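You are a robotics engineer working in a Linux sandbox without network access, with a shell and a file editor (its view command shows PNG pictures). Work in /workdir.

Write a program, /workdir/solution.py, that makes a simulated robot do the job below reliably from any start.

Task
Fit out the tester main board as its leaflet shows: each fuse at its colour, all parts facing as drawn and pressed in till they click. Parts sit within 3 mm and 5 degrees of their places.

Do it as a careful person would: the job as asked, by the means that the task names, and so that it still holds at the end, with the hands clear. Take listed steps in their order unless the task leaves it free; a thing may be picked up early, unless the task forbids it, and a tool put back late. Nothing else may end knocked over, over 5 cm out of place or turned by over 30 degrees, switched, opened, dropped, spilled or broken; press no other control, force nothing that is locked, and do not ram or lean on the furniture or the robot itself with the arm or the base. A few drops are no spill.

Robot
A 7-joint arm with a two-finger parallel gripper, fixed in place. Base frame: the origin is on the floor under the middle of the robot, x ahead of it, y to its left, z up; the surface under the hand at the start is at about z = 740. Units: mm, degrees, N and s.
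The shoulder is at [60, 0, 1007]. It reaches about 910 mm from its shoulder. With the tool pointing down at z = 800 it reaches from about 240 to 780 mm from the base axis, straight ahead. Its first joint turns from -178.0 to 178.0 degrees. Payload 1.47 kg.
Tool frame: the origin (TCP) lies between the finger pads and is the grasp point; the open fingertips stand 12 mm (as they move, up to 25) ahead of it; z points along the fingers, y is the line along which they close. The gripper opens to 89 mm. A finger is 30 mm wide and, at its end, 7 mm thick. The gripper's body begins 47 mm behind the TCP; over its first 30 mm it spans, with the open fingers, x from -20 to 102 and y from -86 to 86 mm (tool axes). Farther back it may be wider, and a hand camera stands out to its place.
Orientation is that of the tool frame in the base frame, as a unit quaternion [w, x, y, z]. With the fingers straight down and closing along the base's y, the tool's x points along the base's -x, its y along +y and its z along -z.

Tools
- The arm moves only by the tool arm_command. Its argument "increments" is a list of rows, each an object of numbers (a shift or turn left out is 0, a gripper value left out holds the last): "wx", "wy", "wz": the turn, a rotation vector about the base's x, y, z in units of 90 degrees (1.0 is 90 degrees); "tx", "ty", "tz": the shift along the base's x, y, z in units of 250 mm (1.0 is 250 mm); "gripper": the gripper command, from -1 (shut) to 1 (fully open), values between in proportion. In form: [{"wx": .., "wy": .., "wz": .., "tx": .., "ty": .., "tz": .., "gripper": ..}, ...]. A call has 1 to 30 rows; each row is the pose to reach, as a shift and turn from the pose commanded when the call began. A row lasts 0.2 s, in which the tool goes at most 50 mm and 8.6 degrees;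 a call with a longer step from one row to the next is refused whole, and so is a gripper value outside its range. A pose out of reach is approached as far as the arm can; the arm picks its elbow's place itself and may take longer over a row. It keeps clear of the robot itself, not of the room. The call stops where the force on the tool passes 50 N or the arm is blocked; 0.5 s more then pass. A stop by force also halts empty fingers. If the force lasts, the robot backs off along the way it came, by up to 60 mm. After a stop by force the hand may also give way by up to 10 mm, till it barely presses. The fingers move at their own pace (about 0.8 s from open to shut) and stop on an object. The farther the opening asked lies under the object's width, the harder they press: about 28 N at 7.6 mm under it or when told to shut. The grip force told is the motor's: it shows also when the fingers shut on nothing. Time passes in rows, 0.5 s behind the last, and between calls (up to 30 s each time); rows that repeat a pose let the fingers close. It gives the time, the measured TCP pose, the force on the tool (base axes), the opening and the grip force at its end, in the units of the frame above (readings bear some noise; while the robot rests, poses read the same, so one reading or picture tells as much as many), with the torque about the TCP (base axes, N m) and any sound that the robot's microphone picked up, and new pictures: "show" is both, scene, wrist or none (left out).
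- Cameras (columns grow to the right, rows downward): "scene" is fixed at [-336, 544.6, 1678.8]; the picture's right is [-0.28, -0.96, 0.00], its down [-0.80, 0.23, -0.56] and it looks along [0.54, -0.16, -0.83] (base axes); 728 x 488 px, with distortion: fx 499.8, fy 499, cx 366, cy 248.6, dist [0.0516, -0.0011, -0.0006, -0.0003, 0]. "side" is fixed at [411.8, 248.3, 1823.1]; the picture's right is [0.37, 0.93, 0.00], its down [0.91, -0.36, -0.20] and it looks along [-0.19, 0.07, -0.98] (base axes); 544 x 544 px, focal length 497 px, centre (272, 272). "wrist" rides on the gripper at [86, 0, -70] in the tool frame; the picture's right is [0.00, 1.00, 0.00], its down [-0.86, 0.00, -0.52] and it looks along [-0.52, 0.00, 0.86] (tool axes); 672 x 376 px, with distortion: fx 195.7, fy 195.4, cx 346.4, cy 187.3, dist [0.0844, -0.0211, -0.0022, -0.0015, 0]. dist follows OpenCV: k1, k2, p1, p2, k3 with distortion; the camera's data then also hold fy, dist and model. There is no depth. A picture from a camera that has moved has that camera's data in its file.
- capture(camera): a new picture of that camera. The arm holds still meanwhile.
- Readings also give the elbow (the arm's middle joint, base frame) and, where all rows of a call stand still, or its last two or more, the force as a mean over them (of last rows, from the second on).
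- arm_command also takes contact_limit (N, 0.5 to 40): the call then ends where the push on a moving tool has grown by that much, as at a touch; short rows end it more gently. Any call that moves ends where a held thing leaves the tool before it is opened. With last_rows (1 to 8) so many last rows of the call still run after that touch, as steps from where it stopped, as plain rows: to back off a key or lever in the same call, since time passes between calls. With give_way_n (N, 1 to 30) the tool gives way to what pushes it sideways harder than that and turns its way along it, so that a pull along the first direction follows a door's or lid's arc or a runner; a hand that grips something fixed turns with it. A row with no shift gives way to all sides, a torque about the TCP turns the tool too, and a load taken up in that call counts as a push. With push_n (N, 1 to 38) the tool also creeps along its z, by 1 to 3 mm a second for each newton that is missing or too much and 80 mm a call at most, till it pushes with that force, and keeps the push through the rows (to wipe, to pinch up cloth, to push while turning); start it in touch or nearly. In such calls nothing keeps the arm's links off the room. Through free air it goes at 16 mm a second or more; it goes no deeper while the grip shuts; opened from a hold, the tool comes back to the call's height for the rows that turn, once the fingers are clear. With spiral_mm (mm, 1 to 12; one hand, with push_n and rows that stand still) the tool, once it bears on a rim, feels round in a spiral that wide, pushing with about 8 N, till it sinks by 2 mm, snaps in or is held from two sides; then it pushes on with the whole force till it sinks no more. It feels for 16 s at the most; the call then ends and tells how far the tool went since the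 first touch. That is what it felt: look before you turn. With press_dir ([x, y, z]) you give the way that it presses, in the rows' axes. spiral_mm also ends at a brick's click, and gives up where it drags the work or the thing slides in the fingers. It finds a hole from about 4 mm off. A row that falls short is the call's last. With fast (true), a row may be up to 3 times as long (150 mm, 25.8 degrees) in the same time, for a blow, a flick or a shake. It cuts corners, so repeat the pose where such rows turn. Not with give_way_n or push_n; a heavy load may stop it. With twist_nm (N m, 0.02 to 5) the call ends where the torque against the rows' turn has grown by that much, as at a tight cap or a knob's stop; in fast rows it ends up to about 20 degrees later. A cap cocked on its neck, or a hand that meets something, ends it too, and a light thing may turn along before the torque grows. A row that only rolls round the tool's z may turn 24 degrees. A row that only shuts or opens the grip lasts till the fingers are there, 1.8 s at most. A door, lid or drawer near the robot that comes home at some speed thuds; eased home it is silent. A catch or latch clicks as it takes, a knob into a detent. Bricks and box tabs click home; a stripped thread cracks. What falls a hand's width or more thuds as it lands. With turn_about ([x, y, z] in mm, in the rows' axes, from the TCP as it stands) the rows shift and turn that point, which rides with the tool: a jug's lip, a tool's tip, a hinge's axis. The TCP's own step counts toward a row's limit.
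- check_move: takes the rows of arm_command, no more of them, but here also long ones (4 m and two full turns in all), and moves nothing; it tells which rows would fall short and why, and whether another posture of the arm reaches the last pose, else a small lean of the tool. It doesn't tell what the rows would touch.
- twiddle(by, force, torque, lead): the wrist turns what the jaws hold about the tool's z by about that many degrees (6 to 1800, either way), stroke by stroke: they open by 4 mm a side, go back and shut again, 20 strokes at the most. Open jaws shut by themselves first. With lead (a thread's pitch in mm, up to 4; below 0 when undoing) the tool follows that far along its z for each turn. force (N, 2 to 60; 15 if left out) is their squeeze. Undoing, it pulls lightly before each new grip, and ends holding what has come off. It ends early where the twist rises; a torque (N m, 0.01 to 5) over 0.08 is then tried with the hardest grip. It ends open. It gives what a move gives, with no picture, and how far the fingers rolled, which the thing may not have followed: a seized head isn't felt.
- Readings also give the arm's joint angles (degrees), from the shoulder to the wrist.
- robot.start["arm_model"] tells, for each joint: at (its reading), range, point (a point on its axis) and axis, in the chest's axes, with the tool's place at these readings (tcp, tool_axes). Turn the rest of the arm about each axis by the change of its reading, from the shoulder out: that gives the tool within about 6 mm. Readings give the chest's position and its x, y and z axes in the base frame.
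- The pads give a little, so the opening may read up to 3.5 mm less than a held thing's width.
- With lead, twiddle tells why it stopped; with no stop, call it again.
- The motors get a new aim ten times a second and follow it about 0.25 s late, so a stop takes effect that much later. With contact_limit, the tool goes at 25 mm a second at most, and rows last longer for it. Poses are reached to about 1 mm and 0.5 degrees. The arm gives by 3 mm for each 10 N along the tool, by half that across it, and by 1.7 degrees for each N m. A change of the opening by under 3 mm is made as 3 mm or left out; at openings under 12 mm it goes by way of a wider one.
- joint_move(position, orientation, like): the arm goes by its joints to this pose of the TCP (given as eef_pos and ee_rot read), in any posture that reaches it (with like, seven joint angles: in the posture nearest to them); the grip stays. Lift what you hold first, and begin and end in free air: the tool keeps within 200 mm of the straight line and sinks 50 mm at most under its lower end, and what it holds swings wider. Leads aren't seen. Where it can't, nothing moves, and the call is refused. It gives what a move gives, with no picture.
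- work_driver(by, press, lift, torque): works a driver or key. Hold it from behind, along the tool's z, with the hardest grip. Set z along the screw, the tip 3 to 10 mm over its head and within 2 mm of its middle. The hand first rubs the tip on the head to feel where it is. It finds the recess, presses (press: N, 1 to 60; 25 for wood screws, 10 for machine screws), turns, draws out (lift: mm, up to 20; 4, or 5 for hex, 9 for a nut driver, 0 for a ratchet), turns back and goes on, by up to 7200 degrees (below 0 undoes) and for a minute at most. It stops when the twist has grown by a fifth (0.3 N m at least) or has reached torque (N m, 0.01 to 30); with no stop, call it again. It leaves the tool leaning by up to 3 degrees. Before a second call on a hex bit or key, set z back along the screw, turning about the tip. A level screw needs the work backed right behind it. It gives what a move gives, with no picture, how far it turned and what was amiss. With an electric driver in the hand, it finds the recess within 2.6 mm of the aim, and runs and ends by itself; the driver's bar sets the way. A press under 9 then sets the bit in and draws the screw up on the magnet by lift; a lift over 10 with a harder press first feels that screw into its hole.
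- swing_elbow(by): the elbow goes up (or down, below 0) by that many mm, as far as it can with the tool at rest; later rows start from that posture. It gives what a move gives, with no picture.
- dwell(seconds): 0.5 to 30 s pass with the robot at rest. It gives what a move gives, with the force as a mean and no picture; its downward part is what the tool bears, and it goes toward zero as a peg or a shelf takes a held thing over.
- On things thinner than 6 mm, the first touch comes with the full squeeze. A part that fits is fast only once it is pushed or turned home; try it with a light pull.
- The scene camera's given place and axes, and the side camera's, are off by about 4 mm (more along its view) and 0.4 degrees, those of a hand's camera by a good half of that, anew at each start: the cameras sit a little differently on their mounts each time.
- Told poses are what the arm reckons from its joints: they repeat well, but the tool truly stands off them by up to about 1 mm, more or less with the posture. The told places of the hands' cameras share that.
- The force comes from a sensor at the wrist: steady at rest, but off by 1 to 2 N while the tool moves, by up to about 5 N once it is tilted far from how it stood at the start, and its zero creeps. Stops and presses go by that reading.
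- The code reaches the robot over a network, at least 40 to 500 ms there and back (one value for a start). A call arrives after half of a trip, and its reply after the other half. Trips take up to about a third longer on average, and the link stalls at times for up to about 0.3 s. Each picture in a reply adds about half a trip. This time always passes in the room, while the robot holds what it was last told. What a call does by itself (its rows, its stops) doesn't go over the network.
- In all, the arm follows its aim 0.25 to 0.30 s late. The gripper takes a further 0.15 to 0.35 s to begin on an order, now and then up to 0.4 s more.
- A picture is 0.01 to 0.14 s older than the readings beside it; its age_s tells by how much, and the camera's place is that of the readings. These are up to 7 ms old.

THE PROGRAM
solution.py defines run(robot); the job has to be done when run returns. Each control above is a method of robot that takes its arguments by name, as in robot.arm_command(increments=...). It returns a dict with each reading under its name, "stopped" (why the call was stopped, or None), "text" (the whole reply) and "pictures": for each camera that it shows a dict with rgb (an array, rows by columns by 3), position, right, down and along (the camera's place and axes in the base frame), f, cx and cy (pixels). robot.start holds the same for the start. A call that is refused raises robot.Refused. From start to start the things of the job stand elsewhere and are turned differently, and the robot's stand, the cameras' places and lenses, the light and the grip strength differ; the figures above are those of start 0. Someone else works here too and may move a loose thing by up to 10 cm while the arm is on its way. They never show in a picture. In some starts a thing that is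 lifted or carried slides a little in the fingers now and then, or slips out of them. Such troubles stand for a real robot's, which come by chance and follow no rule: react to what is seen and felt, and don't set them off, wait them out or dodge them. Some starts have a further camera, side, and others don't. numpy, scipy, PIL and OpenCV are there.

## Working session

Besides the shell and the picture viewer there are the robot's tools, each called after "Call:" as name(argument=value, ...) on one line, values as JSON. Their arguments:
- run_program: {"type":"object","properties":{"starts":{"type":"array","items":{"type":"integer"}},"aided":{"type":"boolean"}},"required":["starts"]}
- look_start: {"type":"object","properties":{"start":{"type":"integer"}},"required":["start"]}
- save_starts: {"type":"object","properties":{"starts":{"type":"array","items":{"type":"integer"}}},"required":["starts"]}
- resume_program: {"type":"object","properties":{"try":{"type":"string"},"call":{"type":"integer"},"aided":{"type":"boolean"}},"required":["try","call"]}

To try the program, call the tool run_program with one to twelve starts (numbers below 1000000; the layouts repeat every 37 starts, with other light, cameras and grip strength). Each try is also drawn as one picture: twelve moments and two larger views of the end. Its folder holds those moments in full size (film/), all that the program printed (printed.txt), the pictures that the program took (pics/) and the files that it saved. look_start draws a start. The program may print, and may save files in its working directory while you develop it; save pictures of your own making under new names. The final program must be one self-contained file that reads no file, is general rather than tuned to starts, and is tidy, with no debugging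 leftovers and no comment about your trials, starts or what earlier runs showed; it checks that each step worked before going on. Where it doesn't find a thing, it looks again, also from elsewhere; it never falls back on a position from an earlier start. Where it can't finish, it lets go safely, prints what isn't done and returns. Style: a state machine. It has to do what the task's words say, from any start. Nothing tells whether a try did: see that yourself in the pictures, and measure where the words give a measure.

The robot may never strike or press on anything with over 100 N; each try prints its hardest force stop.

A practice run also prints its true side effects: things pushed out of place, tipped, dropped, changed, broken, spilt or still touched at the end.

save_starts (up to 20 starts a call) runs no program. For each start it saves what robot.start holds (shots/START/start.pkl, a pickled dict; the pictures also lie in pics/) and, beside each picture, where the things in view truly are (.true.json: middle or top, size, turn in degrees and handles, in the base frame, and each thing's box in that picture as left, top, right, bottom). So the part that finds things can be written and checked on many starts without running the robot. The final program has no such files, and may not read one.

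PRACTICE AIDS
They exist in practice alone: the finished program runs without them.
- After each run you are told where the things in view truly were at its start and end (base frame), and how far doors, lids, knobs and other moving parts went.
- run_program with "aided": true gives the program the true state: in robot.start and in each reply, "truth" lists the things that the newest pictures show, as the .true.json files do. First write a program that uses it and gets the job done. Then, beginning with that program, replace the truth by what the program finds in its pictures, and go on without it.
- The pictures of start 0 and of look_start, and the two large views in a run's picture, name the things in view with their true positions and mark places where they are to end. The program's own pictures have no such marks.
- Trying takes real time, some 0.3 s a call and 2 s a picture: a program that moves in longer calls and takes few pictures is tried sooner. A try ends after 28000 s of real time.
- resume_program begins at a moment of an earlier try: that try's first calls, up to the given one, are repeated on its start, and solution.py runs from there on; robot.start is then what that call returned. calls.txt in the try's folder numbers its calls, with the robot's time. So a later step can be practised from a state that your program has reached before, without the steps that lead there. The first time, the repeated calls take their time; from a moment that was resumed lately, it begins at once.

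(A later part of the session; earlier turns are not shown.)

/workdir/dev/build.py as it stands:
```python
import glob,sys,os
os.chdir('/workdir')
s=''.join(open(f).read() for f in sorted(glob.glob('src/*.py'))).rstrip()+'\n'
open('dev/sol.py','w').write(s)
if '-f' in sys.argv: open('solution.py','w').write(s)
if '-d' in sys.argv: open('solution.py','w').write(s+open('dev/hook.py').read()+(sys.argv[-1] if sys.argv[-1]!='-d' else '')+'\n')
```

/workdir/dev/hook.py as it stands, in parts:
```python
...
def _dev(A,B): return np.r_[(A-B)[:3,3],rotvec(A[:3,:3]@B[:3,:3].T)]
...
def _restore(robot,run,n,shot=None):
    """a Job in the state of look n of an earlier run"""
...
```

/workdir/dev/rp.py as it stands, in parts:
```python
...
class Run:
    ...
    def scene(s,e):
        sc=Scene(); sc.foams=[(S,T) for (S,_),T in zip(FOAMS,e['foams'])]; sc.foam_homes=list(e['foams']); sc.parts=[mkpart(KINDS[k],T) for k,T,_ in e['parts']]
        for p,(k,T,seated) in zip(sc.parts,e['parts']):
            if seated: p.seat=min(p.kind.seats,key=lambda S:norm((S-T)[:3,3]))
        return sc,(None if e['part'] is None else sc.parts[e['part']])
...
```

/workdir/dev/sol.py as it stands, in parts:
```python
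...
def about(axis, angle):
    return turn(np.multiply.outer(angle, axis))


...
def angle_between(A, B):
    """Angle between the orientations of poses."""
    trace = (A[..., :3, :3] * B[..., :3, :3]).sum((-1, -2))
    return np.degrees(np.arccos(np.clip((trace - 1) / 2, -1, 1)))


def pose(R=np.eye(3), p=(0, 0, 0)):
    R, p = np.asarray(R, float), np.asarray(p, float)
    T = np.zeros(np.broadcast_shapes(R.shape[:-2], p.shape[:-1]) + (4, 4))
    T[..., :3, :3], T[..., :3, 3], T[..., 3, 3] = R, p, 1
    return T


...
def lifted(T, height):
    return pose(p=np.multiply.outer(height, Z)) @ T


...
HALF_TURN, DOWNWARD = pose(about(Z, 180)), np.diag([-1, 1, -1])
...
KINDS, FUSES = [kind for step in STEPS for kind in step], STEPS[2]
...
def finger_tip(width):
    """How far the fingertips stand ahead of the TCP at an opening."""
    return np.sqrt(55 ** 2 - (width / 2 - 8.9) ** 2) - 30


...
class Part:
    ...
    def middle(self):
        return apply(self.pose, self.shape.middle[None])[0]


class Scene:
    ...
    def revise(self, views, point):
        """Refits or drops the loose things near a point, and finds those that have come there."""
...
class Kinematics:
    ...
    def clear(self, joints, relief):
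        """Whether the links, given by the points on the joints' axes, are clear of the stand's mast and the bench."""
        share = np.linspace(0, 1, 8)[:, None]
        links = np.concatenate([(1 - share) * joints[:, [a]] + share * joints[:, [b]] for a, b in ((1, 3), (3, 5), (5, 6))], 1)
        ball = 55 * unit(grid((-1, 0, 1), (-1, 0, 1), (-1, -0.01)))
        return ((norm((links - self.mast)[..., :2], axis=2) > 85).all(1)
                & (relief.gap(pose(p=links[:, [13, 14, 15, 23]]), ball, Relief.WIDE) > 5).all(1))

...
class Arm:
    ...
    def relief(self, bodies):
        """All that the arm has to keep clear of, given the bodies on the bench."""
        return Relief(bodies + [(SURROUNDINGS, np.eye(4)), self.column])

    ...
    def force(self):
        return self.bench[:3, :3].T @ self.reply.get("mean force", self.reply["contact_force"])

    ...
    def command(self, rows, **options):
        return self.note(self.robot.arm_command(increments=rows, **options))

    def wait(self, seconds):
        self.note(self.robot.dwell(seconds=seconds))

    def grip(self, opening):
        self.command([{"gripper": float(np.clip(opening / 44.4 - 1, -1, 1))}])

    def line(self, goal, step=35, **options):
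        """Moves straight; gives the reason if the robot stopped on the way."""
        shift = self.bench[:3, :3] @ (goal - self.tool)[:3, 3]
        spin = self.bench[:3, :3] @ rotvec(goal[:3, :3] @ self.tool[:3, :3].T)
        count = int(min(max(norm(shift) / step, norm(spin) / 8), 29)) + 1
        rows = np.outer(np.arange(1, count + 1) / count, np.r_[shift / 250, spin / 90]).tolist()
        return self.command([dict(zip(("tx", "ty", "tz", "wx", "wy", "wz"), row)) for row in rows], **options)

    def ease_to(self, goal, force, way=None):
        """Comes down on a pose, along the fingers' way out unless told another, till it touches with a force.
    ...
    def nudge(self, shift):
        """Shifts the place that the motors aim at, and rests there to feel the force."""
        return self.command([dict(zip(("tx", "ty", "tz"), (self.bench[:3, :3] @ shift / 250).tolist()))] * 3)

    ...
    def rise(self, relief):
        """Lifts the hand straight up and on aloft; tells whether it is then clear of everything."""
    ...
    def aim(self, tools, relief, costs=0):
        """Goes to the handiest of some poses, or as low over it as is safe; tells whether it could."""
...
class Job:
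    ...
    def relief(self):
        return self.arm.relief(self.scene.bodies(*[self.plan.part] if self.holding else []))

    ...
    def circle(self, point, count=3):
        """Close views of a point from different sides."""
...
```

Call:
run_program(starts=[126,127,128,129,130,133,118,131])

```text
start 126: the program ran to its end; ended at 1323 s after 878 calls; force stops 0; side effects: none; picture: runs/044_start126/film.png
truly, at the start (base frame, mm): load module middle [555.0, 244.0, 754.0], turned -32.0 degrees; load module middle [391.0, 383.0, 768.0], turned -159.0 degrees; load module middle [231.0, 245.0, 754.0], turned 41.0 degrees; load module middle [597.0, 318.0, 754.0], turned 127.0 degrees; blue relay middle [156.0, 744.0, 751.0], turned -53.0 degrees; blue relay middle [74.0, 729.0, 751.0], turned -10.0 degrees; blue relay middle [8.0, 682.0, 751.0], turned -35.0 degrees; blue relay middle [165.0, 555.0, 759.0], turned 34.0 degrees; green blade fuse middle [60.0, 454.0, 744.0], turned -41.0 degrees; red blade fuse middle [-51.0, 609.0, 744.0], turned -25.0 degrees; yellow blade fuse middle [90.0, 575.0, 765.0], turned -45.0 degrees; orange blade fuse middle [-106.0, 585.0, 744.0], turned 104.0 degrees; green terminal block middle [238.0, 518.0, 768.0], turned -143.0 degrees; green terminal block middle [336.0, 120.0, 747.0], turned 41.0 degrees; green terminal block middle [434.0, 128.0, 747.0], turned 150.0 degrees; green terminal block middle [370.0, 92.0, 747.0], turned -22.0 degrees
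truly, at the end (base frame, mm): load module middle [302.0, 466.0, 770.0], turned -45.0 degrees; load module middle [222.0, 545.0, 770.0], turned -44.0 degrees; load module middle [342.0, 426.0, 770.0], turned -45.0 degrees; load module middle [262.0, 506.0, 770.0], turned -45.0 degrees; blue relay middle [274.0, 439.0, 778.0], turned -45.0 degrees; blue relay middle [314.0, 399.0, 778.0], turned -45.0 degrees; blue relay middle [195.0, 518.0, 779.0], turned -45.0 degrees; blue relay middle [235.0, 478.0, 778.0], turned -45.0 degrees; green blade fuse middle [168.0, 490.0, 773.0], turned 135.0 degrees; red blade fuse middle [207.0, 451.0, 773.0], turned 135.0 degrees; yellow blade fuse middle [247.0, 411.0, 773.0], turned -45.0 degrees; orange blade fuse middle [286.0, 371.0, 774.0], turned 135.0 degrees; green terminal block middle [141.0, 463.0, 771.0], turned -44.0 degrees; green terminal block middle [180.0, 424.0, 771.0], turned -45.0 degrees; green terminal block middle [260.0, 344.0, 771.0], turned -45.0 degrees; green terminal block middle [220.0, 384.0, 771.0], turned -45.0 degrees
All parts are fitted.

start 127: the program ran to its end; ended at 1913 s after 1093 calls; force stops 0; side effects: none; picture: runs/044_start127/film.png
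truly, at the start (base frame, mm): load module middle [298.0, 290.0, 752.0], turned -51.0 degrees; load module middle [684.0, 290.0, 754.0], turned 57.0 degrees; load module middle [376.0, 432.0, 768.0], turned -137.0 degrees; load module middle [411.0, 132.0, 754.0], turned 7.0 degrees; blue relay middle [278.0, 545.0, 751.0], turned -122.0 degrees; blue relay middle [140.0, 703.0, 751.0], turned -178.0 degrees; blue relay middle [279.0, 693.0, 751.0], turned -167.0 degrees; blue relay middle [216.0, 328.0, 751.0], turned 115.0 degrees; green blade fuse middle [170.0, 513.0, 765.0], turned -45.0 degrees; red blade fuse middle [73.0, 580.0, 744.0], turned -137.0 degrees; yellow blade fuse middle [196.0, 540.0, 765.0], turned -45.0 degrees; orange blade fuse middle [106.0, 625.0, 744.0], turned 141.0 degrees; green terminal block middle [538.0, 100.0, 747.0], turned -135.0 degrees; green terminal block middle [620.0, 157.0, 747.0], turned 122.0 degrees; green terminal block middle [665.0, 338.0, 747.0], turned 154.0 degrees; green terminal block middle [485.0, 63.0, 747.0], turned 70.0 degrees
truly, at the end (base frame, mm): load module middle [447.0, 391.0, 770.0], turned -46.0 degrees; load module middle [408.0, 431.0, 770.0], turned -46.0 degrees; load module middle [329.0, 510.0, 770.0], turned -44.0 degrees; load module middle [368.0, 471.0, 770.0], turned -45.0 degrees; blue relay middle [341.0, 443.0, 778.0], turned -45.0 degrees; blue relay middle [380.0, 404.0, 779.0], turned -45.0 degrees; blue relay middle [420.0, 364.0, 778.0], turned -45.0 degrees; blue relay middle [301.0, 483.0, 778.0], turned -45.0 degrees; green blade fuse middle [274.0, 455.0, 774.0], turned -45.0 degrees; red blade fuse middle [313.0, 415.0, 773.0], turned 135.0 degrees; yellow blade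 fuse middle [353.0, 376.0, 774.0], turned -45.0 degrees; orange blade fuse middle [392.0, 336.0, 773.0], turned 135.0 degrees; green terminal block middle [286.0, 388.0, 771.0], turned -45.0 degrees; green terminal block middle [326.0, 349.0, 771.0], turned -45.0 degrees; green terminal block middle [366.0, 309.0, 771.0], turned -45.0 degrees; green terminal block middle [247.0, 428.0, 771.0], turned -45.0 degrees
All parts are fitted.

start 128: the program ran to its end; ended at 1707 s after 956 calls; force stops 0; side effects: none; picture: runs/044_start128/film.png
truly, at the start (base frame, mm): load module middle [343.0, 118.0, 754.0], turned 159.0 degrees; load module middle [191.0, 264.0, 754.0], turned 15.0 degrees; load module middle [244.0, 214.0, 754.0], turned -74.0 degrees; load module middle [515.0, 397.0, 754.0], turned 155.0 degrees; blue relay middle [-102.0, 644.0, 751.0], turned 150.0 degrees; blue relay middle [-40.0, 484.0, 751.0], turned 145.0 degrees; blue relay middle [21.0, 493.0, 751.0], turned -16.0 degrees; blue relay middle [148.0, 744.0, 751.0], turned -165.0 degrees; green blade fuse middle [65.0, 533.0, 744.0], turned -55.0 degrees; red blade fuse middle [-3.0, 771.0, 744.0], turned 44.0 degrees; yellow blade fuse middle [54.0, 610.0, 765.0], turned -45.0 degrees; orange blade fuse middle [-46.0, 673.0, 744.0], turned -135.0 degrees; green terminal block middle [201.0, 478.0, 768.0], turned 58.0 degrees; green terminal block middle [168.0, 378.0, 749.0], turned 135.0 degrees; green terminal block middle [360.0, 367.0, 747.0], turned -36.0 degrees; green terminal block middle [348.0, 424.0, 761.0], turned -178.0 degrees
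truly, at the end (base frame, mm): load module middle [306.0, 462.0, 770.0], turned -45.0 degrees; load module middle [227.0, 541.0, 770.0], turned -45.0 degrees; load module middle [266.0, 501.0, 770.0], turned -45.0 degrees; load module middle [187.0, 581.0, 770.0], turned -45.0 degrees; blue relay middle [239.0, 474.0, 778.0], turned -45.0 degrees; blue relay middle [160.0, 553.0, 778.0], turned -45.0 degrees; blue relay middle [199.0, 514.0, 778.0], turned -45.0 degrees; blue relay middle [278.0, 435.0, 779.0], turned -45.0 degrees; green blade fuse middle [132.0, 526.0, 773.0], turned 135.0 degrees; red blade fuse middle [172.0, 486.0, 773.0], turned 135.0 degrees; yellow blade fuse middle [211.0, 446.0, 774.0], turned -45.0 degrees; orange blade fuse middle [251.0, 407.0, 773.0], turned 135.0 degrees; green terminal block middle [145.0, 459.0, 771.0], turned -44.0 degrees; green terminal block middle [185.0, 419.0, 771.0], turned -45.0 degrees; green terminal block middle [224.0, 380.0, 771.0], turned -46.0 degrees; green terminal block middle [105.0, 499.0, 771.0], turned -45.0 degrees
All parts are fitted.

start 129: the program ran to its end; ended at 1768 s after 1160 calls; force stops 0; side effects: none; picture: runs/044_start129/film.png
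truly, at the start (base frame, mm): load module middle [548.0, 319.0, 755.0], turned -124.0 degrees; load module middle [643.0, 170.0, 754.0], turned -9.0 degrees; load module middle [465.0, 500.0, 752.0], turned 136.0 degrees; load module middle [459.0, 129.0, 754.0], turned 146.0 degrees; blue relay middle [252.0, 537.0, 753.0], turned 132.0 degrees; blue relay middle [297.0, 368.0, 751.0], turned -166.0 degrees; blue relay middle [240.0, 366.0, 751.0], turned 148.0 degrees; blue relay middle [140.0, 689.0, 751.0], turned -28.0 degrees; green blade fuse middle [195.0, 447.0, 744.0], turned 24.0 degrees; red blade fuse middle [111.0, 635.0, 744.0], turned 89.0 degrees; yellow blade fuse middle [231.0, 575.0, 765.0], turned -45.0 degrees; orange blade fuse middle [78.0, 571.0, 744.0], turned 145.0 degrees; green terminal block middle [479.0, 403.0, 768.0], turned -45.0 degrees; green terminal block middle [330.0, 353.0, 749.0], turned 140.0 degrees; green terminal block middle [458.0, 304.0, 761.0], turned 102.0 degrees; green terminal block middle [686.0, 228.0, 747.0], turned 175.0 degrees
truly, at the end (base frame, mm): load module middle [364.0, 545.0, 770.0], turned -45.0 degrees; load module middle [443.0, 466.0, 770.0], turned -45.0 degrees; load module middle [483.0, 426.0, 770.0], turned -44.0 degrees; load module middle [403.0, 506.0, 770.0], turned -45.0 degrees; blue relay middle [455.0, 399.0, 778.0], turned -45.0 degrees; blue relay middle [336.0, 518.0, 778.0], turned -45.0 degrees; blue relay middle [416.0, 439.0, 778.0], turned -45.0 degrees; blue relay middle [376.0, 478.0, 778.0], turned -45.0 degrees; green blade fuse middle [309.0, 490.0, 773.0], turned 135.0 degrees; red blade fuse middle [349.0, 450.0, 773.0], turned 135.0 degrees; yellow blade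 fuse middle [388.0, 411.0, 773.0], turned -45.0 degrees; orange blade fuse middle [428.0, 371.0, 773.0], turned 135.0 degrees; green terminal block middle [282.0, 463.0, 771.0], turned -45.0 degrees; green terminal block middle [361.0, 384.0, 771.0], turned -45.0 degrees; green terminal block middle [322.0, 424.0, 771.0], turned -45.0 degrees; green terminal block middle [401.0, 344.0, 771.0], turned -45.0 degrees
lift: the part slipped out of the fingers
set_down: the part slipped out of the fingers
All parts are fitted.

start 130: the program ran to its end; ended at 1742 s after 1009 calls; force stops 0; side effects: none; picture: runs/044_start130/film.png
truly, at the start (base frame, mm): load module middle [272.0, -92.0, 754.0], turned 119.0 degrees; load module middle [376.0, -26.0, 768.0], turned 129.0 degrees; load module middle [321.0, -259.0, 754.0], turned -152.0 degrees; load module middle [505.0, -169.0, 767.0], turned -93.0 degrees; blue relay middle [473.0, 217.0, 762.0], turned 144.0 degrees; blue relay middle [310.0, 106.0, 751.0], turned -168.0 degrees; blue relay middle [475.0, 438.0, 751.0], turned 77.0 degrees; blue relay middle [275.0, 247.0, 751.0], turned -123.0 degrees; green blade fuse middle [275.0, 314.0, 744.0], turned -23.0 degrees; red blade fuse middle [397.0, 403.0, 744.0], turned 141.0 degrees; yellow blade fuse middle [410.0, 247.0, 744.0], turned -51.0 degrees; orange blade fuse middle [287.0, 397.0, 744.0], turned 136.0 degrees; green terminal block middle [289.0, -195.0, 747.0], turned 77.0 degrees; green terminal block middle [551.0, -221.0, 747.0], turned -91.0 degrees; green terminal block middle [431.0, 64.0, 768.0], turned 83.0 degrees; green terminal block middle [324.0, -48.0, 747.0], turned 100.0 degrees
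truly, at the end (base frame, mm): load module middle [493.0, 10.0, 770.0], turned -90.0 degrees; load module middle [493.0, 178.0, 770.0], turned -91.0 degrees; load module middle [493.0, 66.0, 770.0], turned -90.0 degrees; load module middle [493.0, 122.0, 770.0], turned -89.0 degrees; blue relay middle [454.0, 178.0, 778.0], turned -90.0 degrees; blue relay middle [454.0, 122.0, 779.0], turned -90.0 degrees; blue relay middle [454.0, 10.0, 778.0], turned -90.0 degrees; blue relay middle [454.0, 66.0, 778.0], turned -90.0 degrees; green blade fuse middle [415.0, 178.0, 773.0], turned 90.0 degrees; red blade fuse middle [415.0, 122.0, 774.0], turned 90.0 degrees; yellow blade fuse middle [415.0, 66.0, 773.0], turned 90.0 degrees; orange blade fuse middle [415.0, 9.0, 774.0], turned 90.0 degrees; green terminal block middle [377.0, 66.0, 771.0], turned -90.0 degrees; green terminal block middle [377.0, 122.0, 771.0], turned -90.0 degrees; green terminal block middle [377.0, 178.0, 771.0], turned -90.0 degrees; green terminal block middle [377.0, 10.0, 771.0], turned -91.0 degrees
set_down: the part slipped out of the fingers
All parts are fitted.

start 133: the program ran to its end; ended at 1675 s after 1059 calls; force stops 0; side effects: none; picture: runs/044_start133/film.png
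truly, at the start (base frame, mm): load module middle [427.0, 211.0, 768.0], turned -142.0 degrees; load module middle [595.0, 71.0, 754.0], turned -45.0 degrees; load module middle [392.0, 80.0, 754.0], turned -170.0 degrees; load module middle [554.0, 255.0, 756.0], turned 23.0 degrees; blue relay middle [48.0, 481.0, 751.0], turned -119.0 degrees; blue relay middle [238.0, 665.0, 751.0], turned -138.0 degrees; blue relay middle [273.0, 345.0, 771.0], turned 132.0 degrees; blue relay middle [200.0, 261.0, 751.0], turned -41.0 degrees; green blade fuse middle [74.0, 356.0, 744.0], turned 142.0 degrees; red blade fuse middle [151.0, 514.0, 765.0], turned -45.0 degrees; yellow blade fuse middle [142.0, 335.0, 744.0], turned 44.0 degrees; orange blade fuse middle [126.0, 608.0, 744.0], turned 61.0 degrees; green terminal block middle [313.0, 165.0, 747.0], turned 56.0 degrees; green terminal block middle [642.0, 265.0, 747.0], turned -109.0 degrees; green terminal block middle [461.0, 175.0, 747.0], turned 128.0 degrees; green terminal block middle [355.0, 281.0, 768.0], turned 134.0 degrees
truly, at the end (base frame, mm): load module middle [328.0, 439.0, 770.0], turned -45.0 degrees; load module middle [408.0, 360.0, 770.0], turned -45.0 degrees; load module middle [368.0, 400.0, 770.0], turned -44.0 degrees; load module middle [447.0, 320.0, 770.0], turned -46.0 degrees; blue relay middle [341.0, 372.0, 778.0], turned -45.0 degrees; blue relay middle [420.0, 293.0, 778.0], turned -45.0 degrees; blue relay middle [301.0, 412.0, 778.0], turned -45.0 degrees; blue relay middle [380.0, 333.0, 778.0], turned -45.0 degrees; green blade fuse middle [274.0, 384.0, 773.0], turned 135.0 degrees; red blade fuse middle [313.0, 344.0, 774.0], turned -45.0 degrees; yellow blade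 fuse middle [353.0, 305.0, 774.0], turned 135.0 degrees; orange blade fuse middle [393.0, 265.0, 773.0], turned 135.0 degrees; green terminal block middle [286.0, 317.0, 771.0], turned -45.0 degrees; green terminal block middle [366.0, 238.0, 771.0], turned -45.0 degrees; green terminal block middle [326.0, 278.0, 771.0], turned -45.0 degrees; green terminal block middle [247.0, 357.0, 771.0], turned -45.0 degrees
All parts are fitted.

start 118: the program ran to its end; ended at 4366 s after 2519 calls; force stops 0; side effects: none; picture: runs/044_start118/film.png
truly, at the start (base frame, mm): load module middle [556.0, 337.0, 752.0], turned 135.0 degrees; load module middle [482.0, 98.0, 754.0], turned 88.0 degrees; load module middle [721.0, 250.0, 754.0], turned -129.0 degrees; load module middle [486.0, 213.0, 756.0], turned -169.0 degrees; blue relay middle [306.0, 633.0, 751.0], turned -139.0 degrees; blue relay middle [393.0, 212.0, 751.0], turned -144.0 degrees; blue relay middle [52.0, 516.0, 751.0], turned -41.0 degrees; blue relay middle [179.0, 640.0, 751.0], turned 126.0 degrees; green blade fuse middle [195.0, 367.0, 744.0], turned 146.0 degrees; red blade fuse middle [169.0, 549.0, 765.0], turned 51.0 degrees; yellow blade fuse middle [290.0, 475.0, 750.0], turned 32.0 degrees; orange blade fuse middle [158.0, 612.0, 744.0], turned 7.0 degrees; green terminal block middle [563.0, 272.0, 747.0], turned -54.0 degrees; green terminal block middle [657.0, 283.0, 747.0], turned 55.0 degrees; green terminal block middle [370.0, 251.0, 755.0], turned 46.0 degrees; green terminal block middle [649.0, 68.0, 747.0], turned -161.0 degrees
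truly, at the end (base frame, mm): load module middle [443.0, 396.0, 770.0], turned -45.0 degrees; load module middle [403.0, 435.0, 770.0], turned -44.0 degrees; load module middle [364.0, 474.0, 770.0], turned -46.0 degrees; load module middle [483.0, 355.0, 770.0], turned -46.0 degrees; blue relay middle [455.0, 328.0, 778.0], turned -45.0 degrees; blue relay middle [376.0, 408.0, 778.0], turned -45.0 degrees; blue relay middle [337.0, 447.0, 779.0], turned -45.0 degrees; blue relay middle [416.0, 368.0, 778.0], turned -45.0 degrees; green blade fuse middle [309.0, 419.0, 773.0], turned 135.0 degrees; red blade fuse middle [170.0, 550.0, 764.0], turned 51.0 degrees; yellow blade fuse middle [388.0, 340.0, 773.0], turned 135.0 degrees; orange blade fuse middle [428.0, 300.0, 773.0], turned 135.0 degrees; green terminal block middle [361.0, 313.0, 771.0], turned -45.0 degrees; green terminal block middle [401.0, 274.0, 771.0], turned -45.0 degrees; green terminal block middle [282.0, 392.0, 771.0], turned -45.0 degrees; green terminal block middle [322.0, 353.0, 771.0], turned -45.0 degrees
hang: the part slipped out of the fingers
hang: the part slipped out of the fingers
hang: the part slipped out of the fingers
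hang: the part slipped out of the fingers
hang: the part slipped out of the fingers
hang: the part slipped out of the fingers
hang: the part slipped out of the fingers
hang: the part slipped out of the fingers
hang: the part slipped out of the fingers
hang: the part slipped out of the fingers
hang: the part slipped out of the fingers
hang: the part slipped out of the fingers
hang: the part slipped out of the fingers
hang: the part slipped out of the fingers
hang: the part slipped out of the fingers
hang: the part slipped out of the fingers
hang: the part slipped out of the fingers
hang: the part slipped out of the fingers
hang: the part slipped out of the fingers
hang: the part slipped out of the fingers
Not fitted: 1 red fuse

start 131: the program ran to its end; ended at 3629 s after 1184 calls; force stops 0; side effects: none; picture: runs/044_start131/film.png
truly, at the start (base frame, mm): load module middle [447.0, 157.0, 754.0], turned 18.0 degrees; load module middle [636.0, 226.0, 754.0], turned -158.0 degrees; load module middle [296.0, 308.0, 754.0], turned -70.0 degrees; load module middle [498.0, 345.0, 752.0], turned 32.0 degrees; blue relay middle [173.0, 742.0, 751.0], turned 129.0 degrees; blue relay middle [377.0, 569.0, 765.0], turned -129.0 degrees; blue relay middle [277.0, 598.0, 756.0], turned -144.0 degrees; blue relay middle [297.0, 779.0, 751.0], turned -89.0 degrees; green blade fuse middle [138.0, 583.0, 765.0], turned 45.0 degrees; red blade fuse middle [151.0, 655.0, 765.0], turned -45.0 degrees; yellow blade fuse middle [256.0, 377.0, 744.0], turned -129.0 degrees; orange blade fuse middle [12.0, 607.0, 744.0], turned 30.0 degrees; green terminal block middle [659.0, 389.0, 747.0], turned -16.0 degrees; green terminal block middle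 [406.0, 370.0, 761.0], turned 122.0 degrees; green terminal block middle [543.0, 156.0, 747.0], turned -154.0 degrees; green terminal block middle [701.0, 319.0, 747.0], turned 69.0 degrees
truly, at the end (base frame, mm): load module middle [447.0, 462.0, 770.0], turned -45.0 degrees; load module middle [408.0, 502.0, 770.0], turned -45.0 degrees; load module middle [329.0, 581.0, 770.0], turned -45.0 degrees; load module middle [368.0, 541.0, 770.0], turned -45.0 degrees; blue relay middle [380.0, 474.0, 778.0], turned -45.0 degrees; blue relay middle [301.0, 553.0, 778.0], turned -45.0 degrees; blue relay middle [341.0, 513.0, 778.0], turned -45.0 degrees; blue relay middle [420.0, 435.0, 778.0], turned -45.0 degrees; green blade fuse middle [273.0, 526.0, 773.0], turned -45.0 degrees; red blade fuse middle [313.0, 486.0, 773.0], turned -45.0 degrees; yellow blade fuse middle [353.0, 447.0, 774.0], turned 135.0 degrees; orange blade fuse middle [392.0, 407.0, 774.0], turned 135.0 degrees; green terminal block middle [326.0, 419.0, 771.0], turned -45.0 degrees; green terminal block middle [247.0, 499.0, 771.0], turned -45.0 degrees; green terminal block middle [286.0, 459.0, 771.0], turned -45.0 degrees; green terminal block middle [366.0, 380.0, 771.0], turned -45.0 degrees
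All parts are fitted.
```

```bash
cd /workdir; for d in runs/044*; do echo "$d $(tail -1 $d/log.txt) refused $(grep -c refused $d/log.txt) examines $(grep -c EXAMINE $d/log.txt) plans $(grep -c PLAN $d/log.txt) surveys $(grep -c SURVEY $d/log.txt)"; grep -h "TROUBLE\|!!\|seat False\|PRESS\|push False 30" $d/log.txt | grep -v "left the tool" | cut -c1-150 | head -9; done; grep -h pink runs/044_start131/log.txt | tr '\n' ';' | cut -c1-900
```

```text
runs/044_start118 END 4365.90 pictures 432 cpu 375.78 troubles 20 refused 12 examines 41 plans 62 surveys 9
runs/044_start126 END 1323.20 pictures 95 cpu 90.81 troubles 0 refused 1 examines 4 plans 35 surveys 1
runs/044_start127 END 1912.50 pictures 118 cpu 104.60 troubles 0 refused 2 examines 4 plans 43 surveys 1
runs/044_start128 END 1706.60 pictures 98 cpu 79.03 troubles 0 refused 1 examines 1 plans 38 surveys 1
runs/044_start129 END 1768.20 pictures 144 cpu 122.12 troubles 2 refused 2 examines 6 plans 40 surveys 2
runs/044_start130 END 1742.30 pictures 116 cpu 103.13 troubles 1 refused 3 examines 5 plans 37 surveys 1
runs/044_start131 END 3628.50 pictures 137 cpu 108.86 troubles 0 refused 2 examines 6 plans 39 surveys 1
runs/044_start133 END 1674.50 pictures 122 cpu 110.66 troubles 0 refused 0 examines 6 plans 42 surveys 1
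  pink 82 17157 [-245,-75,76] 1026.40;  pink 83 12105 [-244,-75,77] 1061.20;  pink 84 11573 [-243,-75,76] 1126.60;  pink 85 12220 [-244,-75,77] 1222.80;  pink 86 11588 [-244,-75,75] 1349.30;  pink 87 11710 [-244,-75,76] 1475.70;  pink 88 11471 [-244,-75,76] 1602.30;  pink 89 11337 [-244,-76,76] 1729.00;  pink 90 10530 [-244,-75,75] 1855.70;  pink 91 11595 [-244,-75,76] 1982.30;  pink 92 10537 [-244,-75,76] 2108.90;  pink 93 10434 [-243,-75,76] 2235.40;  pink 94 9792 [-244,-76,75] 2362.20;  pink 95 9560 [-244,-75,77] 2488.80;  pink 96 9795 [-244,-75,76] 2615.60;  pink 97 10999 [-244,-75,76] 2742.30;  pink 98 7175 [-244,-75,76] 2868.90;  pink 99 0 [-245,-75,76] 2995.50;  pink 100 0 [-244,-75,96] 2997.60;
```

```bash
cd /workdir; grep -n -B2 -A7 "HANG$" runs/044_start118/log.txt | cut -c1-140 | grep -v "left the tool\|^--" | head -50; grep "new red fuse" runs/044_start118/log.txt | cut -c1-60 | tr '\n' ' '
```

```text
70-[975s] PLAN red fuse [-298,-27,11] up[-0.0,-0.0,1.0] x h12 +14 0>0 s3.6 IN -52 cpu1 q 4.02 l 1577
71-  confirm 62 True [-0.6,0.3,0.3] q [4.4,4.4] a 525
72:  HANG
74-  EXAMINE [-299,-26.9,0] [63, 64, 65] cpu1 dropped []
75-    new red fuse [-300,-28.1,10.3] [0,-0,1] q 4.33 l 2025
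76-  EXAMINE [-299,-26.2,51] [66, 67, 68] cpu1 dropped []
77-    [-0,0.1,-0,0.1,0.1,0.1] red fuse [-300,-28,10.3] [0,-0,1] q 4.21 l 2337
78-[1028s] PLAN green fuse [-151,-138,-10] up[-0.0,1.0,0.0] x h11 +14 2>3 s-1.4 park[-159,-127]up[0,1,0] cpu2 q 4.01 l 2915
79-  confirm 69 True [0,0.4,-0.3] q [3.8,3.8] a 814
81-[1065s] PLAN red fuse [-300,-28,10] up[0.0,-0.0,1.0] x h12 +14 1>0 s3.4 IN -52 cpu1
82-  confirm 71 True [-0.2,-0.2,-1.1] q [4.4,4.4] a 527
83:  HANG
85-  EXAMINE [-299,-28.1,0] [72, 73, 74] cpu3 dropped []
86-    new red fuse [-297,-25.8,10.8] [-0,0,1] q 4.06 l 1667
87-  EXAMINE [-300,-28,51] [75, 76, 77] cpu3 dropped []
88-    [-0.2,-0,-0.1,-0.4,0.3,0.3] red fuse [-297,-25.8,10.6] [-0,-0,1] q 4.17 l 1977
89-[1121s] PLAN orange fuse [-351,9,-11] up[0.0,1.0,0.1] x h9 +14 4>4 s-1.4 park[-355,-11]up[0,1,0] cpu1 q 4.07 l 2844
90-  confirm 78 True [0.2,0.4,-0.3] q [4,4] a 822
92-[1158s] PLAN red fuse [-297,-26,11] up[-0.0,-0.0,1.0] x h11 +14 -15>-15 s2.0 IN -52 cpu1
93-  confirm 80 True [-0.7,0.1,-0] q [4.4,4.4] a 577
94:  HANG
96-  EXAMINE [-302,-27.5,0] [81, 82, 83] cpu1 dropped []
97-    [0.3,0.8,0.6,1.2,-0.4,0.4] orange fuse [-355,-14.2,-10] [0,1,0] q 3.81 l 3199
98-    new red fuse [-302,-25.4,10.4] [0,-0,1] q 4.14 l 2008
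99-  EXAMINE [-302,-27,54] [84, 85, 86] cpu1 dropped []
100-    [0,-0.2,-0.6,-1.2,0.4,-0.1] orange fuse [-355,-14.4,-10.5] [0,1,0.1] q 3.79 l 3297
101-    [-0,0,0.1,0.1,0.4,0.4] red fuse [-302,-25.4,10.4] [0,-0,1] q 4.02 l 2244
106-[1352s] PLAN red fuse [-302,-25,10] up[0.0,-0.0,1.0] x h11 +14 -15>-15 s1.8 IN -52 cpu1
107-  confirm 110 True [0.4,0.1,-0.7] q [4.1,4.1] a 579
108:  HANG
110-  EXAMINE [-297,-26.1,0] [111, 112, 113] cpu3 dropped []
111-    [0,0.2,0.7,1.3,-0.6,-0] orange fuse [-355,-14.2,-9.9] [0,1,0] q 3.81 l 3160
112-    new red fuse [-301,-25,10.6] [-0,-0,1] q 4.33 l 1932
113-  EXAMINE [-296,-26.5,55] [114, 115, 116] cpu2 dropped []
114-    [-0,-0,-0,0.1,0.2,-0.1] orange fuse [-355,-14.3,-9.9] [0,1,0] q 4.05 l 3278
115-    [0,0,-0.1,0.1,-0.5,-0.2] red fuse [-301,-25,10.5] [-0,-0,1] q 4.18 l 2201
116-[1432s] PLAN red fuse [-301,-25,11] up[-0.0,-0.0,1.0] x h11 +14 15>15 s1.4 IN -52 cpu1
117-  confirm 117 True [-0.1,0.2,0] q [3.8,3.8] a 373
118:  HANG
120-  EXAMINE [-293,-25.2,0] [118, 119, 120] cpu1 dropped []
121-    new red fuse [-298,-26.4,10.1] [0,-0,1] q 4.32 l 2140
122-  EXAMINE [-293,-25.4,54] [121, 122, 123] cpu2 dropped []
123-    [0.1,0,-0.1,0.1,-0.2,-0] red fuse [-298,-26.3,10] [0,-0,1] q 4.15 l 2237
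124-[1488s] PLAN red fuse [-298,-26,10] up[0.0,-0.0,1.0] x h10 +14 15>15 s1.2 IN -52 cpu1
125-  confirm 124 True [-0.4,0.1,-0.7] q [3.8,3.8] a 375
126:  HANG
128-  EXAMINE [-305,-27.8,0] [125, 126, 127] cpu4 dropped []
129-    [0,-0,0,-0,-0.3,0.3] orange fuse [-355,-14.3,-9.9] [0,1,0] q 3.84 l 3214
130-    new red fuse [-302,-31,9.7] [0,0,1] q 4.10 l 2160
131-  EXAMINE [-305,-27.9,55] [128, 129, 130] cpu4 dropped []
    new red fuse [-300,-28.1,10.3] [0,-0,1] q 4.33 l 2025     new red fuse [-297,-25.8,10.8] [-0,0,1] q 4.06 l 1667     new red fuse [-302,-25.4,10.4] [0,-0,1] q 4.14 l 2008     new red fuse [-301,-25,10.6] [-0,-0,1] q 4.33 l 1932     new red fuse [-298,-26.4,10.1] [0,-0,1] q 4.32 l 2140     new red fuse [-302,-31,9.7] [0,0,1] q 4.10 l 2160     new red fuse [-296,-26.9,10.2] [-0,-0,1] q 4.03 l 1617     new red fuse [-300,-26.4,10.5] [0,0,1] q 4.22 l 2145     new red fuse [-300,-27.1,10.4] [0,-0,1] q 4.24 l 2055     new red fuse [-298,-24.7,9.7] [0,0,1] q 4.10 l 2100     new red fuse [-296,-27.9,10.3] [0,-0,1] q 4.18 l 1982     new red fuse [-298,-26.7,10.5] [0,0,1] q 4.37 l 2236     new red fuse [-296,-24.3,10.4] [0,-0,1] q 4.27 l 2054     new red fuse [-300,-26.7,9.7] [-0,-0,1] q 4.07 l 2148     new red fuse [-298,-26.5,10.5] [0,-0,1] q 4.17 l 1835     new red fuse [-300,-24.9,9.7] [-0,-0,1] q 4.04 l 1860     new red fuse [-303,-28.9,10.7] [0,0,1] q 4.41 l 1931     new red fuse [-297,-27.2,10.3] [0,-0,1] q 4.22 l 2012     new red fuse [-297,-28.5,10.3] [-0,0,1] q 4.17 l 1870     new red fuse [-299,-25.1,10.6] [-0,-0,1] q 4.46 l 2016 
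```

```bash
cd /workdir; cat > /tmp/w0.py <<'E'
def _P_(*a): print(*[str(np.round(x,1).tolist()).replace(' ','') if isinstance(x,np.ndarray) else (round(float(x),1) if isinstance(x,(float,np.floating)) else x) for x in a],flush=True)
class W:
    def __init__(s,robot,run,n,k):
        s.j=j=_restore(robot,run,n); s.a=j.arm; s.kind=FUSES[k]; j.scene.foam_homes=[T for _,T in j.scene.foams]
    @property
    def p(s): return next(q for q in s.j.scene.parts if q.kind is s.kind)
    def meas(s,tag='',pt=None):
        j=s.j; pt=s.p.middle if pt is None else pt; j.scene.revise(j.circle(pt,2),pt)
        if not any(q.kind is s.kind for q in j.scene.parts): j.scene.revise(j.circle(pt,3),pt)
        F=j.scene.foams[0][1]; T=inv(F)@s.p.pose; s.yaw=(np.degrees(np.arctan2(T[1,0],T[0,0]))+45)%90-45
        _P_('MEAS',tag,T[:3,3],'yaw',s.yaw,'up',T[2,:3]*57,'foam',_dev(F,j.scene.foam_homes[0])[[0,1,5]],'t',int(s.a.reply['time']))
    def grab(s,axis,tip=7.5,shut=True):
        a,p,rel=s.a,s.p,s.j.relief(); w=29 if axis=='x' else 8.6; yaw=np.degrees(np.arctan2(p.pose[1,0],p.pose[0,0]))+90*(axis=='x')
        tools=pose(about(Z,yaw+np.array([0,180]))@DOWNWARD,(*p.middle[:2],tip+finger_tip(w)))
        a.rise(rel); a.grip(w+14); assert a.aim(tools,rel); g=tools[angle_between(tools,a.tool).argmin()]
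        a.ease_to(g,4); a.nudge(np.zeros(3)); s.f0=a.force; s.t0=np.array(a.reply['torque']); s.g=a.tool
        if shut: a.grip(0)
    def st(s,tag):
        a=s.a; _P_(' ',tag,_dev(a.tool,s.g),'F',a.force-s.f0,'Tz',round(a.reply['torque'][2]-s.t0[2],2),'w',a.width,(a.reply['stopped'] or '')[:40])
    def press(s,f):
        for _ in range(15):
            if s.a.force[2]-s.f0[2]>f: break
            s.a.nudge(-2*Z)
    def twist(s,d): s.a.command([{'wz':d/90}]*3)
    def unload(s):
        for _ in range(15):
            if s.a.force[2]-s.f0[2]<3: break
            s.a.nudge(2*Z)
    def let(s): s.a.grip(s.a.width+12); s.a.line(lifted(s.a.tool,35),8)
E
cat > /tmp/w1.py <<'E'
def run(robot):
    w=W(robot,'044_start118',24,1); a=w.a; w.meas('start')
    for ax in 'yx':
        sg=-np.sign(w.yaw); w.grab(ax); w.st('gripped')
        for _ in range(2): a.nudge(np.zeros(3)); w.st('rest')
        w.press(20); w.st('pressed')
        for i in range(6): w.twist(3*sg); w.st('tw')
        for i in range(4): w.twist(-3*sg)
        w.st('back'); w.unload(); w.let(); w.meas(ax)
        if abs(w.yaw)<2.5: break
    w.grab('x'); w.st('gripped')
    try:
        a.line(lifted(a.tool,15),4); w.st('lifted')
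        for _ in range(4): a.wait(3); w.st('hang')
        a.ease_to(lifted(a.tool,-15),3)
    except Trouble as e: print(e)
    w.let(); w.meas('end')
_J.clear()
E
python3 dev/build.py -d "$(cat /tmp/w0.py /tmp/w1.py)"
```

```text
(no output)
```

Call:
run_program(starts=[118])

```text
start 118: the program ran to its end; ended at 216 s after 130 calls; force stops 12, the hardest at 50 N; side effects: none; picture: runs/045_start118/film.png
truly, at the start (base frame, mm): load module middle [556.0, 337.0, 752.0], turned 135.0 degrees; load module middle [482.0, 98.0, 754.0], turned 88.0 degrees; load module middle [721.0, 250.0, 754.0], turned -129.0 degrees; load module middle [486.0, 213.0, 756.0], turned -169.0 degrees; blue relay middle [306.0, 633.0, 751.0], turned -139.0 degrees; blue relay middle [393.0, 212.0, 751.0], turned -144.0 degrees; blue relay middle [52.0, 516.0, 751.0], turned -41.0 degrees; blue relay middle [179.0, 640.0, 751.0], turned 126.0 degrees; green blade fuse middle [195.0, 367.0, 744.0], turned 146.0 degrees; red blade fuse middle [169.0, 549.0, 765.0], turned 51.0 degrees; yellow blade fuse middle [290.0, 475.0, 750.0], turned 32.0 degrees; orange blade fuse middle [158.0, 612.0, 744.0], turned 7.0 degrees; green terminal block middle [563.0, 272.0, 747.0], turned -54.0 degrees; green terminal block middle [657.0, 283.0, 747.0], turned 55.0 degrees; green terminal block middle [370.0, 251.0, 755.0], turned 46.0 degrees; green terminal block middle [649.0, 68.0, 747.0], turned -161.0 degrees
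truly, at the end (base frame, mm): load module middle [556.0, 337.0, 752.0], turned 135.0 degrees; load module middle [482.0, 98.0, 754.0], turned 88.0 degrees; load module middle [721.0, 250.0, 754.0], turned -129.0 degrees; load module middle [486.0, 213.0, 756.0], turned -169.0 degrees; blue relay middle [306.0, 633.0, 751.0], turned -139.0 degrees; blue relay middle [393.0, 212.0, 751.0], turned -144.0 degrees; blue relay middle [50.0, 517.0, 751.0], turned -38.0 degrees; blue relay middle [179.0, 640.0, 751.0], turned 126.0 degrees; green blade fuse middle [195.0, 367.0, 744.0], turned 146.0 degrees; red blade fuse middle [170.0, 558.0, 764.0], turned 44.0 degrees; yellow blade fuse middle [270.0, 452.0, 748.0], turned 36.0 degrees; orange blade fuse middle [158.0, 612.0, 744.0], turned 7.0 degrees; green terminal block middle [563.0, 272.0, 747.0], turned -54.0 degrees; green terminal block middle [657.0, 283.0, 747.0], turned 55.0 degrees; green terminal block middle [370.0, 251.0, 755.0], turned 46.0 degrees; green terminal block middle [649.0, 68.0, 747.0], turned -161.0 degrees
MEAS start [-43.7,-3.4,7.0] yaw 6.5 up [-0.5,-0.1,57.0] foam [0.3,0.1,0.0] t 13
  gripped [0.6,0.4,0.5,0.0,0.0,-0.2] F [0.0,0.1,0.6] Tz -0.0 w 9.0 
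  rest [-0.4,-0.4,0.1,-0.1,-0.1,0.1] F [-0.3,-0.0,1.9] Tz -0.1 w 9.0 
  rest [-0.2,-0.2,0.1,-0.1,-0.2,0.1] F [-0.3,-0.1,1.6] Tz 0.0 w 8.3 
  pressed [-0.6,3.5,-2.8,0.1,0.1,-0.2] F [-0.4,-0.6,8.6] Tz 0.0 w 8.3 
  tw [-1.0,2.8,-2.4,0.0,-0.0,-0.4] F [0.1,0.4,1.6] Tz -0.0 w 9.0 stopped in row 1: the force on the tool 
  tw [-1.8,2.4,-2.1,-0.1,0.1,-3.2] F [-0.7,-0.3,2.7] Tz -0.1 w 9.0 
  tw [-1.1,2.8,-1.8,-0.2,0.1,-6.1] F [-0.2,-0.2,1.1] Tz -0.0 w 8.3 
  tw [-0.5,4.0,-1.6,-0.2,0.2,-9.0] F [-0.4,0.1,2.0] Tz 0.0 w 8.3 
  tw [-1.2,3.7,-1.6,-0.0,0.3,-12.3] F [-0.5,-0.0,1.2] Tz 0.0 w 8.3 
  tw [-1.3,3.7,-1.9,-0.2,0.2,-15.1] F [-0.2,-0.0,1.7] Tz -0.0 w 8.3 
  back [-1.7,3.7,-1.4,0.1,0.1,-3.3] F [-0.3,-0.3,1.6] Tz -0.0 w 8.3 
MEAS y [-43.6,-3.1,6.4] yaw 6.3 up [-0.8,0.6,57.0] foam [-0.2,-0.7,-3.3] t 86
  gripped [-0.5,-0.2,0.5,-0.0,-0.0,0.1] F [-0.2,-0.1,1.1] Tz -0.0 w 29.1 
  rest [-0.0,0.0,0.7,0.1,-0.2,0.1] F [-0.2,0.2,2.0] Tz 0.0 w 29.4 
  rest [-0.0,0.3,0.6,0.1,-0.3,0.0] F [0.0,-0.0,2.3] Tz 0.0 w 29.1 
  pressed [-3.2,5.0,-2.2,0.2,0.3,0.3] F [-0.9,0.2,1.0] Tz 0.1 w 29.1 stopped in row 1: the force on the tool 
  tw [-3.4,4.8,-1.6,0.5,0.2,-2.7] F [-0.3,0.2,1.9] Tz -0.1 w 28.8 
  tw [-4.1,5.1,-1.5,0.7,0.4,-5.7] F [-0.1,0.3,2.3] Tz -0.2 w 28.8 
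  tw [-4.0,4.9,-1.1,0.4,0.3,-8.6] F [-0.3,-0.0,2.1] Tz 0.0 w 29.4 
  tw [-3.5,4.5,-1.7,0.4,0.3,-11.5] F [-0.1,0.1,1.9] Tz -0.0 w 29.4 
  tw [-3.9,4.9,-1.6,0.3,0.2,-14.8] F [-0.2,0.0,2.2] Tz -0.1 w 28.8 
  tw [-4.4,4.9,-1.8,0.6,0.5,-17.3] F [-0.1,0.2,2.1] Tz 0.1 w 28.8 
  back [-3.0,4.2,-2.0,0.1,0.0,-5.6] F [0.8,-0.1,3.0] Tz -0.0 w 29.1 
MEAS x [-43.8,-2.8,6.1] yaw 6.9 up [1.1,0.2,57.0] foam [15.0,-6.5,-7.7] t 165
  gripped [-0.0,0.4,-0.1,0.1,0.1,-0.0] F [-0.2,0.0,1.1] Tz 0.1 w 28.8 
  lifted [0.2,-0.5,13.9,0.2,-0.2,0.0] F [0.9,-0.6,-1.8] Tz 0.0 w 28.8 
  hang [-0.6,-0.1,14.7,0.2,0.1,-0.0] F [-0.4,-0.1,0.8] Tz 0.0 w 28.8 
  hang [0.3,0.4,17.3,0.3,0.2,-0.0] F [0.6,-0.4,6.0] Tz 0.0 w 0.0 
  hang [0.4,-0.1,14.1,0.2,0.1,-0.0] F [0.1,-0.1,1.4] Tz 0.0 w 0.0 
  hang [0.4,-0.1,14.1,0.2,0.1,-0.0] F [-0.2,-0.0,-0.4] Tz 0.0 w 0.0 
MEAS end [-43.9,-2.7,6.1] yaw 6.6 up [0.7,0.4,57.0] foam [-5.7,1.6,-7.1] t 215
```

```bash
cd /workdir; cat > /tmp/w1.py <<'E'
def run(robot):
    w=W(robot,'044_start118',24,1); a=w.a; w.meas('start')
    for mode in ('loose','push'):
        sg=-np.sign(w.yaw); w.grab('y',tip=8,shut=False)
        if mode=='loose':
            a.grip(12.5); w.st('narrow'); w.press(18); w.st('pressed')
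            for i in range(8):
                w.twist(3*sg); w.st('tw')
                if a.reply['stopped']: w.press(18)
            w.twist(-8*sg)
        else:
            a.command([{'tz':0.}]*3,push_n=15); w.st('pressed')
            a.command([{'gripper':-1.}]*5+[{'wz':sg*i*2/90} for i in range(1,8)]+[{'wz':sg*14/90}]*4,push_n=15); w.st('tw'); print(a.reply['text'][:200])
        w.unload(); w.let(); w.meas(mode)
        if abs(w.yaw)<2.5: break
_J.clear()
E
python3 dev/build.py -d "$(cat /tmp/w0.py /tmp/w1.py)"
```

```text
(no output)
```

Call:
run_program(starts=[118])

```text
start 118: the program ran to its end; ended at 109 s after 66 calls; force stops 1, the hardest at 50 N; side effects: none; picture: runs/046_start118/film.png
truly, at the start (base frame, mm): load module middle [556.0, 337.0, 752.0], turned 135.0 degrees; load module middle [482.0, 98.0, 754.0], turned 88.0 degrees; load module middle [721.0, 250.0, 754.0], turned -129.0 degrees; load module middle [486.0, 213.0, 756.0], turned -169.0 degrees; blue relay middle [306.0, 633.0, 751.0], turned -139.0 degrees; blue relay middle [393.0, 212.0, 751.0], turned -144.0 degrees; blue relay middle [52.0, 516.0, 751.0], turned -41.0 degrees; blue relay middle [179.0, 640.0, 751.0], turned 126.0 degrees; green blade fuse middle [195.0, 367.0, 744.0], turned 146.0 degrees; red blade fuse middle [169.0, 549.0, 765.0], turned 51.0 degrees; yellow blade fuse middle [290.0, 475.0, 750.0], turned 32.0 degrees; orange blade fuse middle [158.0, 612.0, 744.0], turned 7.0 degrees; green terminal block middle [563.0, 272.0, 747.0], turned -54.0 degrees; green terminal block middle [657.0, 283.0, 747.0], turned 55.0 degrees; green terminal block middle [370.0, 251.0, 755.0], turned 46.0 degrees; green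 terminal block middle [649.0, 68.0, 747.0], turned -161.0 degrees
truly, at the end (base frame, mm): load module middle [556.0, 337.0, 752.0], turned 135.0 degrees; load module middle [482.0, 98.0, 754.0], turned 88.0 degrees; load module middle [721.0, 250.0, 754.0], turned -129.0 degrees; load module middle [486.0, 213.0, 756.0], turned -169.0 degrees; blue relay middle [306.0, 633.0, 751.0], turned -139.0 degrees; blue relay middle [393.0, 212.0, 751.0], turned -144.0 degrees; blue relay middle [87.0, 545.0, 751.0], turned -61.0 degrees; blue relay middle [179.0, 640.0, 751.0], turned 126.0 degrees; green blade fuse middle [195.0, 367.0, 744.0], turned 146.0 degrees; red blade fuse middle [170.0, 553.0, 765.0], turned 34.0 degrees; yellow blade fuse middle [290.0, 475.0, 750.0], turned 32.0 degrees; orange blade fuse middle [158.0, 612.0, 744.0], turned 7.0 degrees; green terminal block middle [563.0, 272.0, 747.0], turned -54.0 degrees; green terminal block middle [657.0, 283.0, 747.0], turned 55.0 degrees; green terminal block middle [370.0, 251.0, 755.0], turned 46.0 degrees; green terminal block middle [649.0, 68.0, 747.0], turned -161.0 degrees
MEAS start [-43.7,-3.4,6.9] yaw 6.4 up [0.1,-0.1,57.0] foam [0.2,0.0,0.0] t 13
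  narrow [-0.1,-0.1,0.1,0.4,-0.4,-0.0] F [-0.1,0.1,-0.0] Tz 0.0 w 12.5 
  pressed [-0.8,-0.0,-2.9,0.2,-0.5,-0.0] F [4.5,-7.3,19.0] Tz 0.0 w 12.8 
  tw [-1.1,0.6,-3.1,0.2,-0.4,-3.0] F [4.6,-6.6,18.7] Tz 0.2 w 13.1 
  tw [-1.0,1.1,-3.1,0.1,-0.3,-6.0] F [4.4,-6.7,18.8] Tz 0.2 w 13.1 
  tw [-0.4,1.6,-3.0,0.2,-0.1,-8.7] F [3.4,-5.5,17.9] Tz 0.2 w 13.1 
  tw [-1.6,3.0,-2.7,0.2,-0.2,-12.2] F [2.1,-2.3,16.6] Tz -0.0 w 12.8 
  tw [-1.8,2.9,-2.6,0.1,-0.1,-15.0] F [0.0,-0.3,0.3] Tz 0.0 w 12.5 
  tw [-1.6,3.0,-2.5,0.1,-0.1,-18.2] F [-0.1,0.1,-0.1] Tz 0.0 w 12.5 
  tw [-0.9,3.6,-2.9,0.1,-0.1,-21.2] F [0.9,0.5,1.5] Tz 0.0 w 12.5 
  tw [-2.1,2.9,-2.3,0.0,-0.1,-24.0] F [-0.4,-0.2,0.8] Tz 0.0 w 12.5 
MEAS loose [-43.6,-17.9,6.2] yaw 7.0 up [-1.3,-0.3,57.0] foam [2.2,2.3,-17.5] t 71
  pressed [-0.4,0.1,-2.7,0.0,0.0,0.0] F [2.7,-4.5,11.7] Tz 0.0 w 23.0 
  tw [-0.6,1.6,-2.6,0.1,0.2,-0.3] F [0.2,0.4,2.0] Tz 0.0 w 8.3 stopped in row 1: the force on the tool 
time: 89.3
eef_pos: [170.9, 552.1, 785.9]
ee_rot: [-0.001, 0.956, 0.295, 0.001]
contact_force: [0.6, 0.1, 2.1]
torque: [-0.23, -0.02, 0.03]
grip_width: 8.3
grasp_force: 28.7
joint angles: [77.5, 31.1,
MEAS push [-42.3,-4.5,5.7] yaw 5.6 up [-0.8,1.3,57.0] foam [-3.1,-9.9,-17.0] t 108
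```

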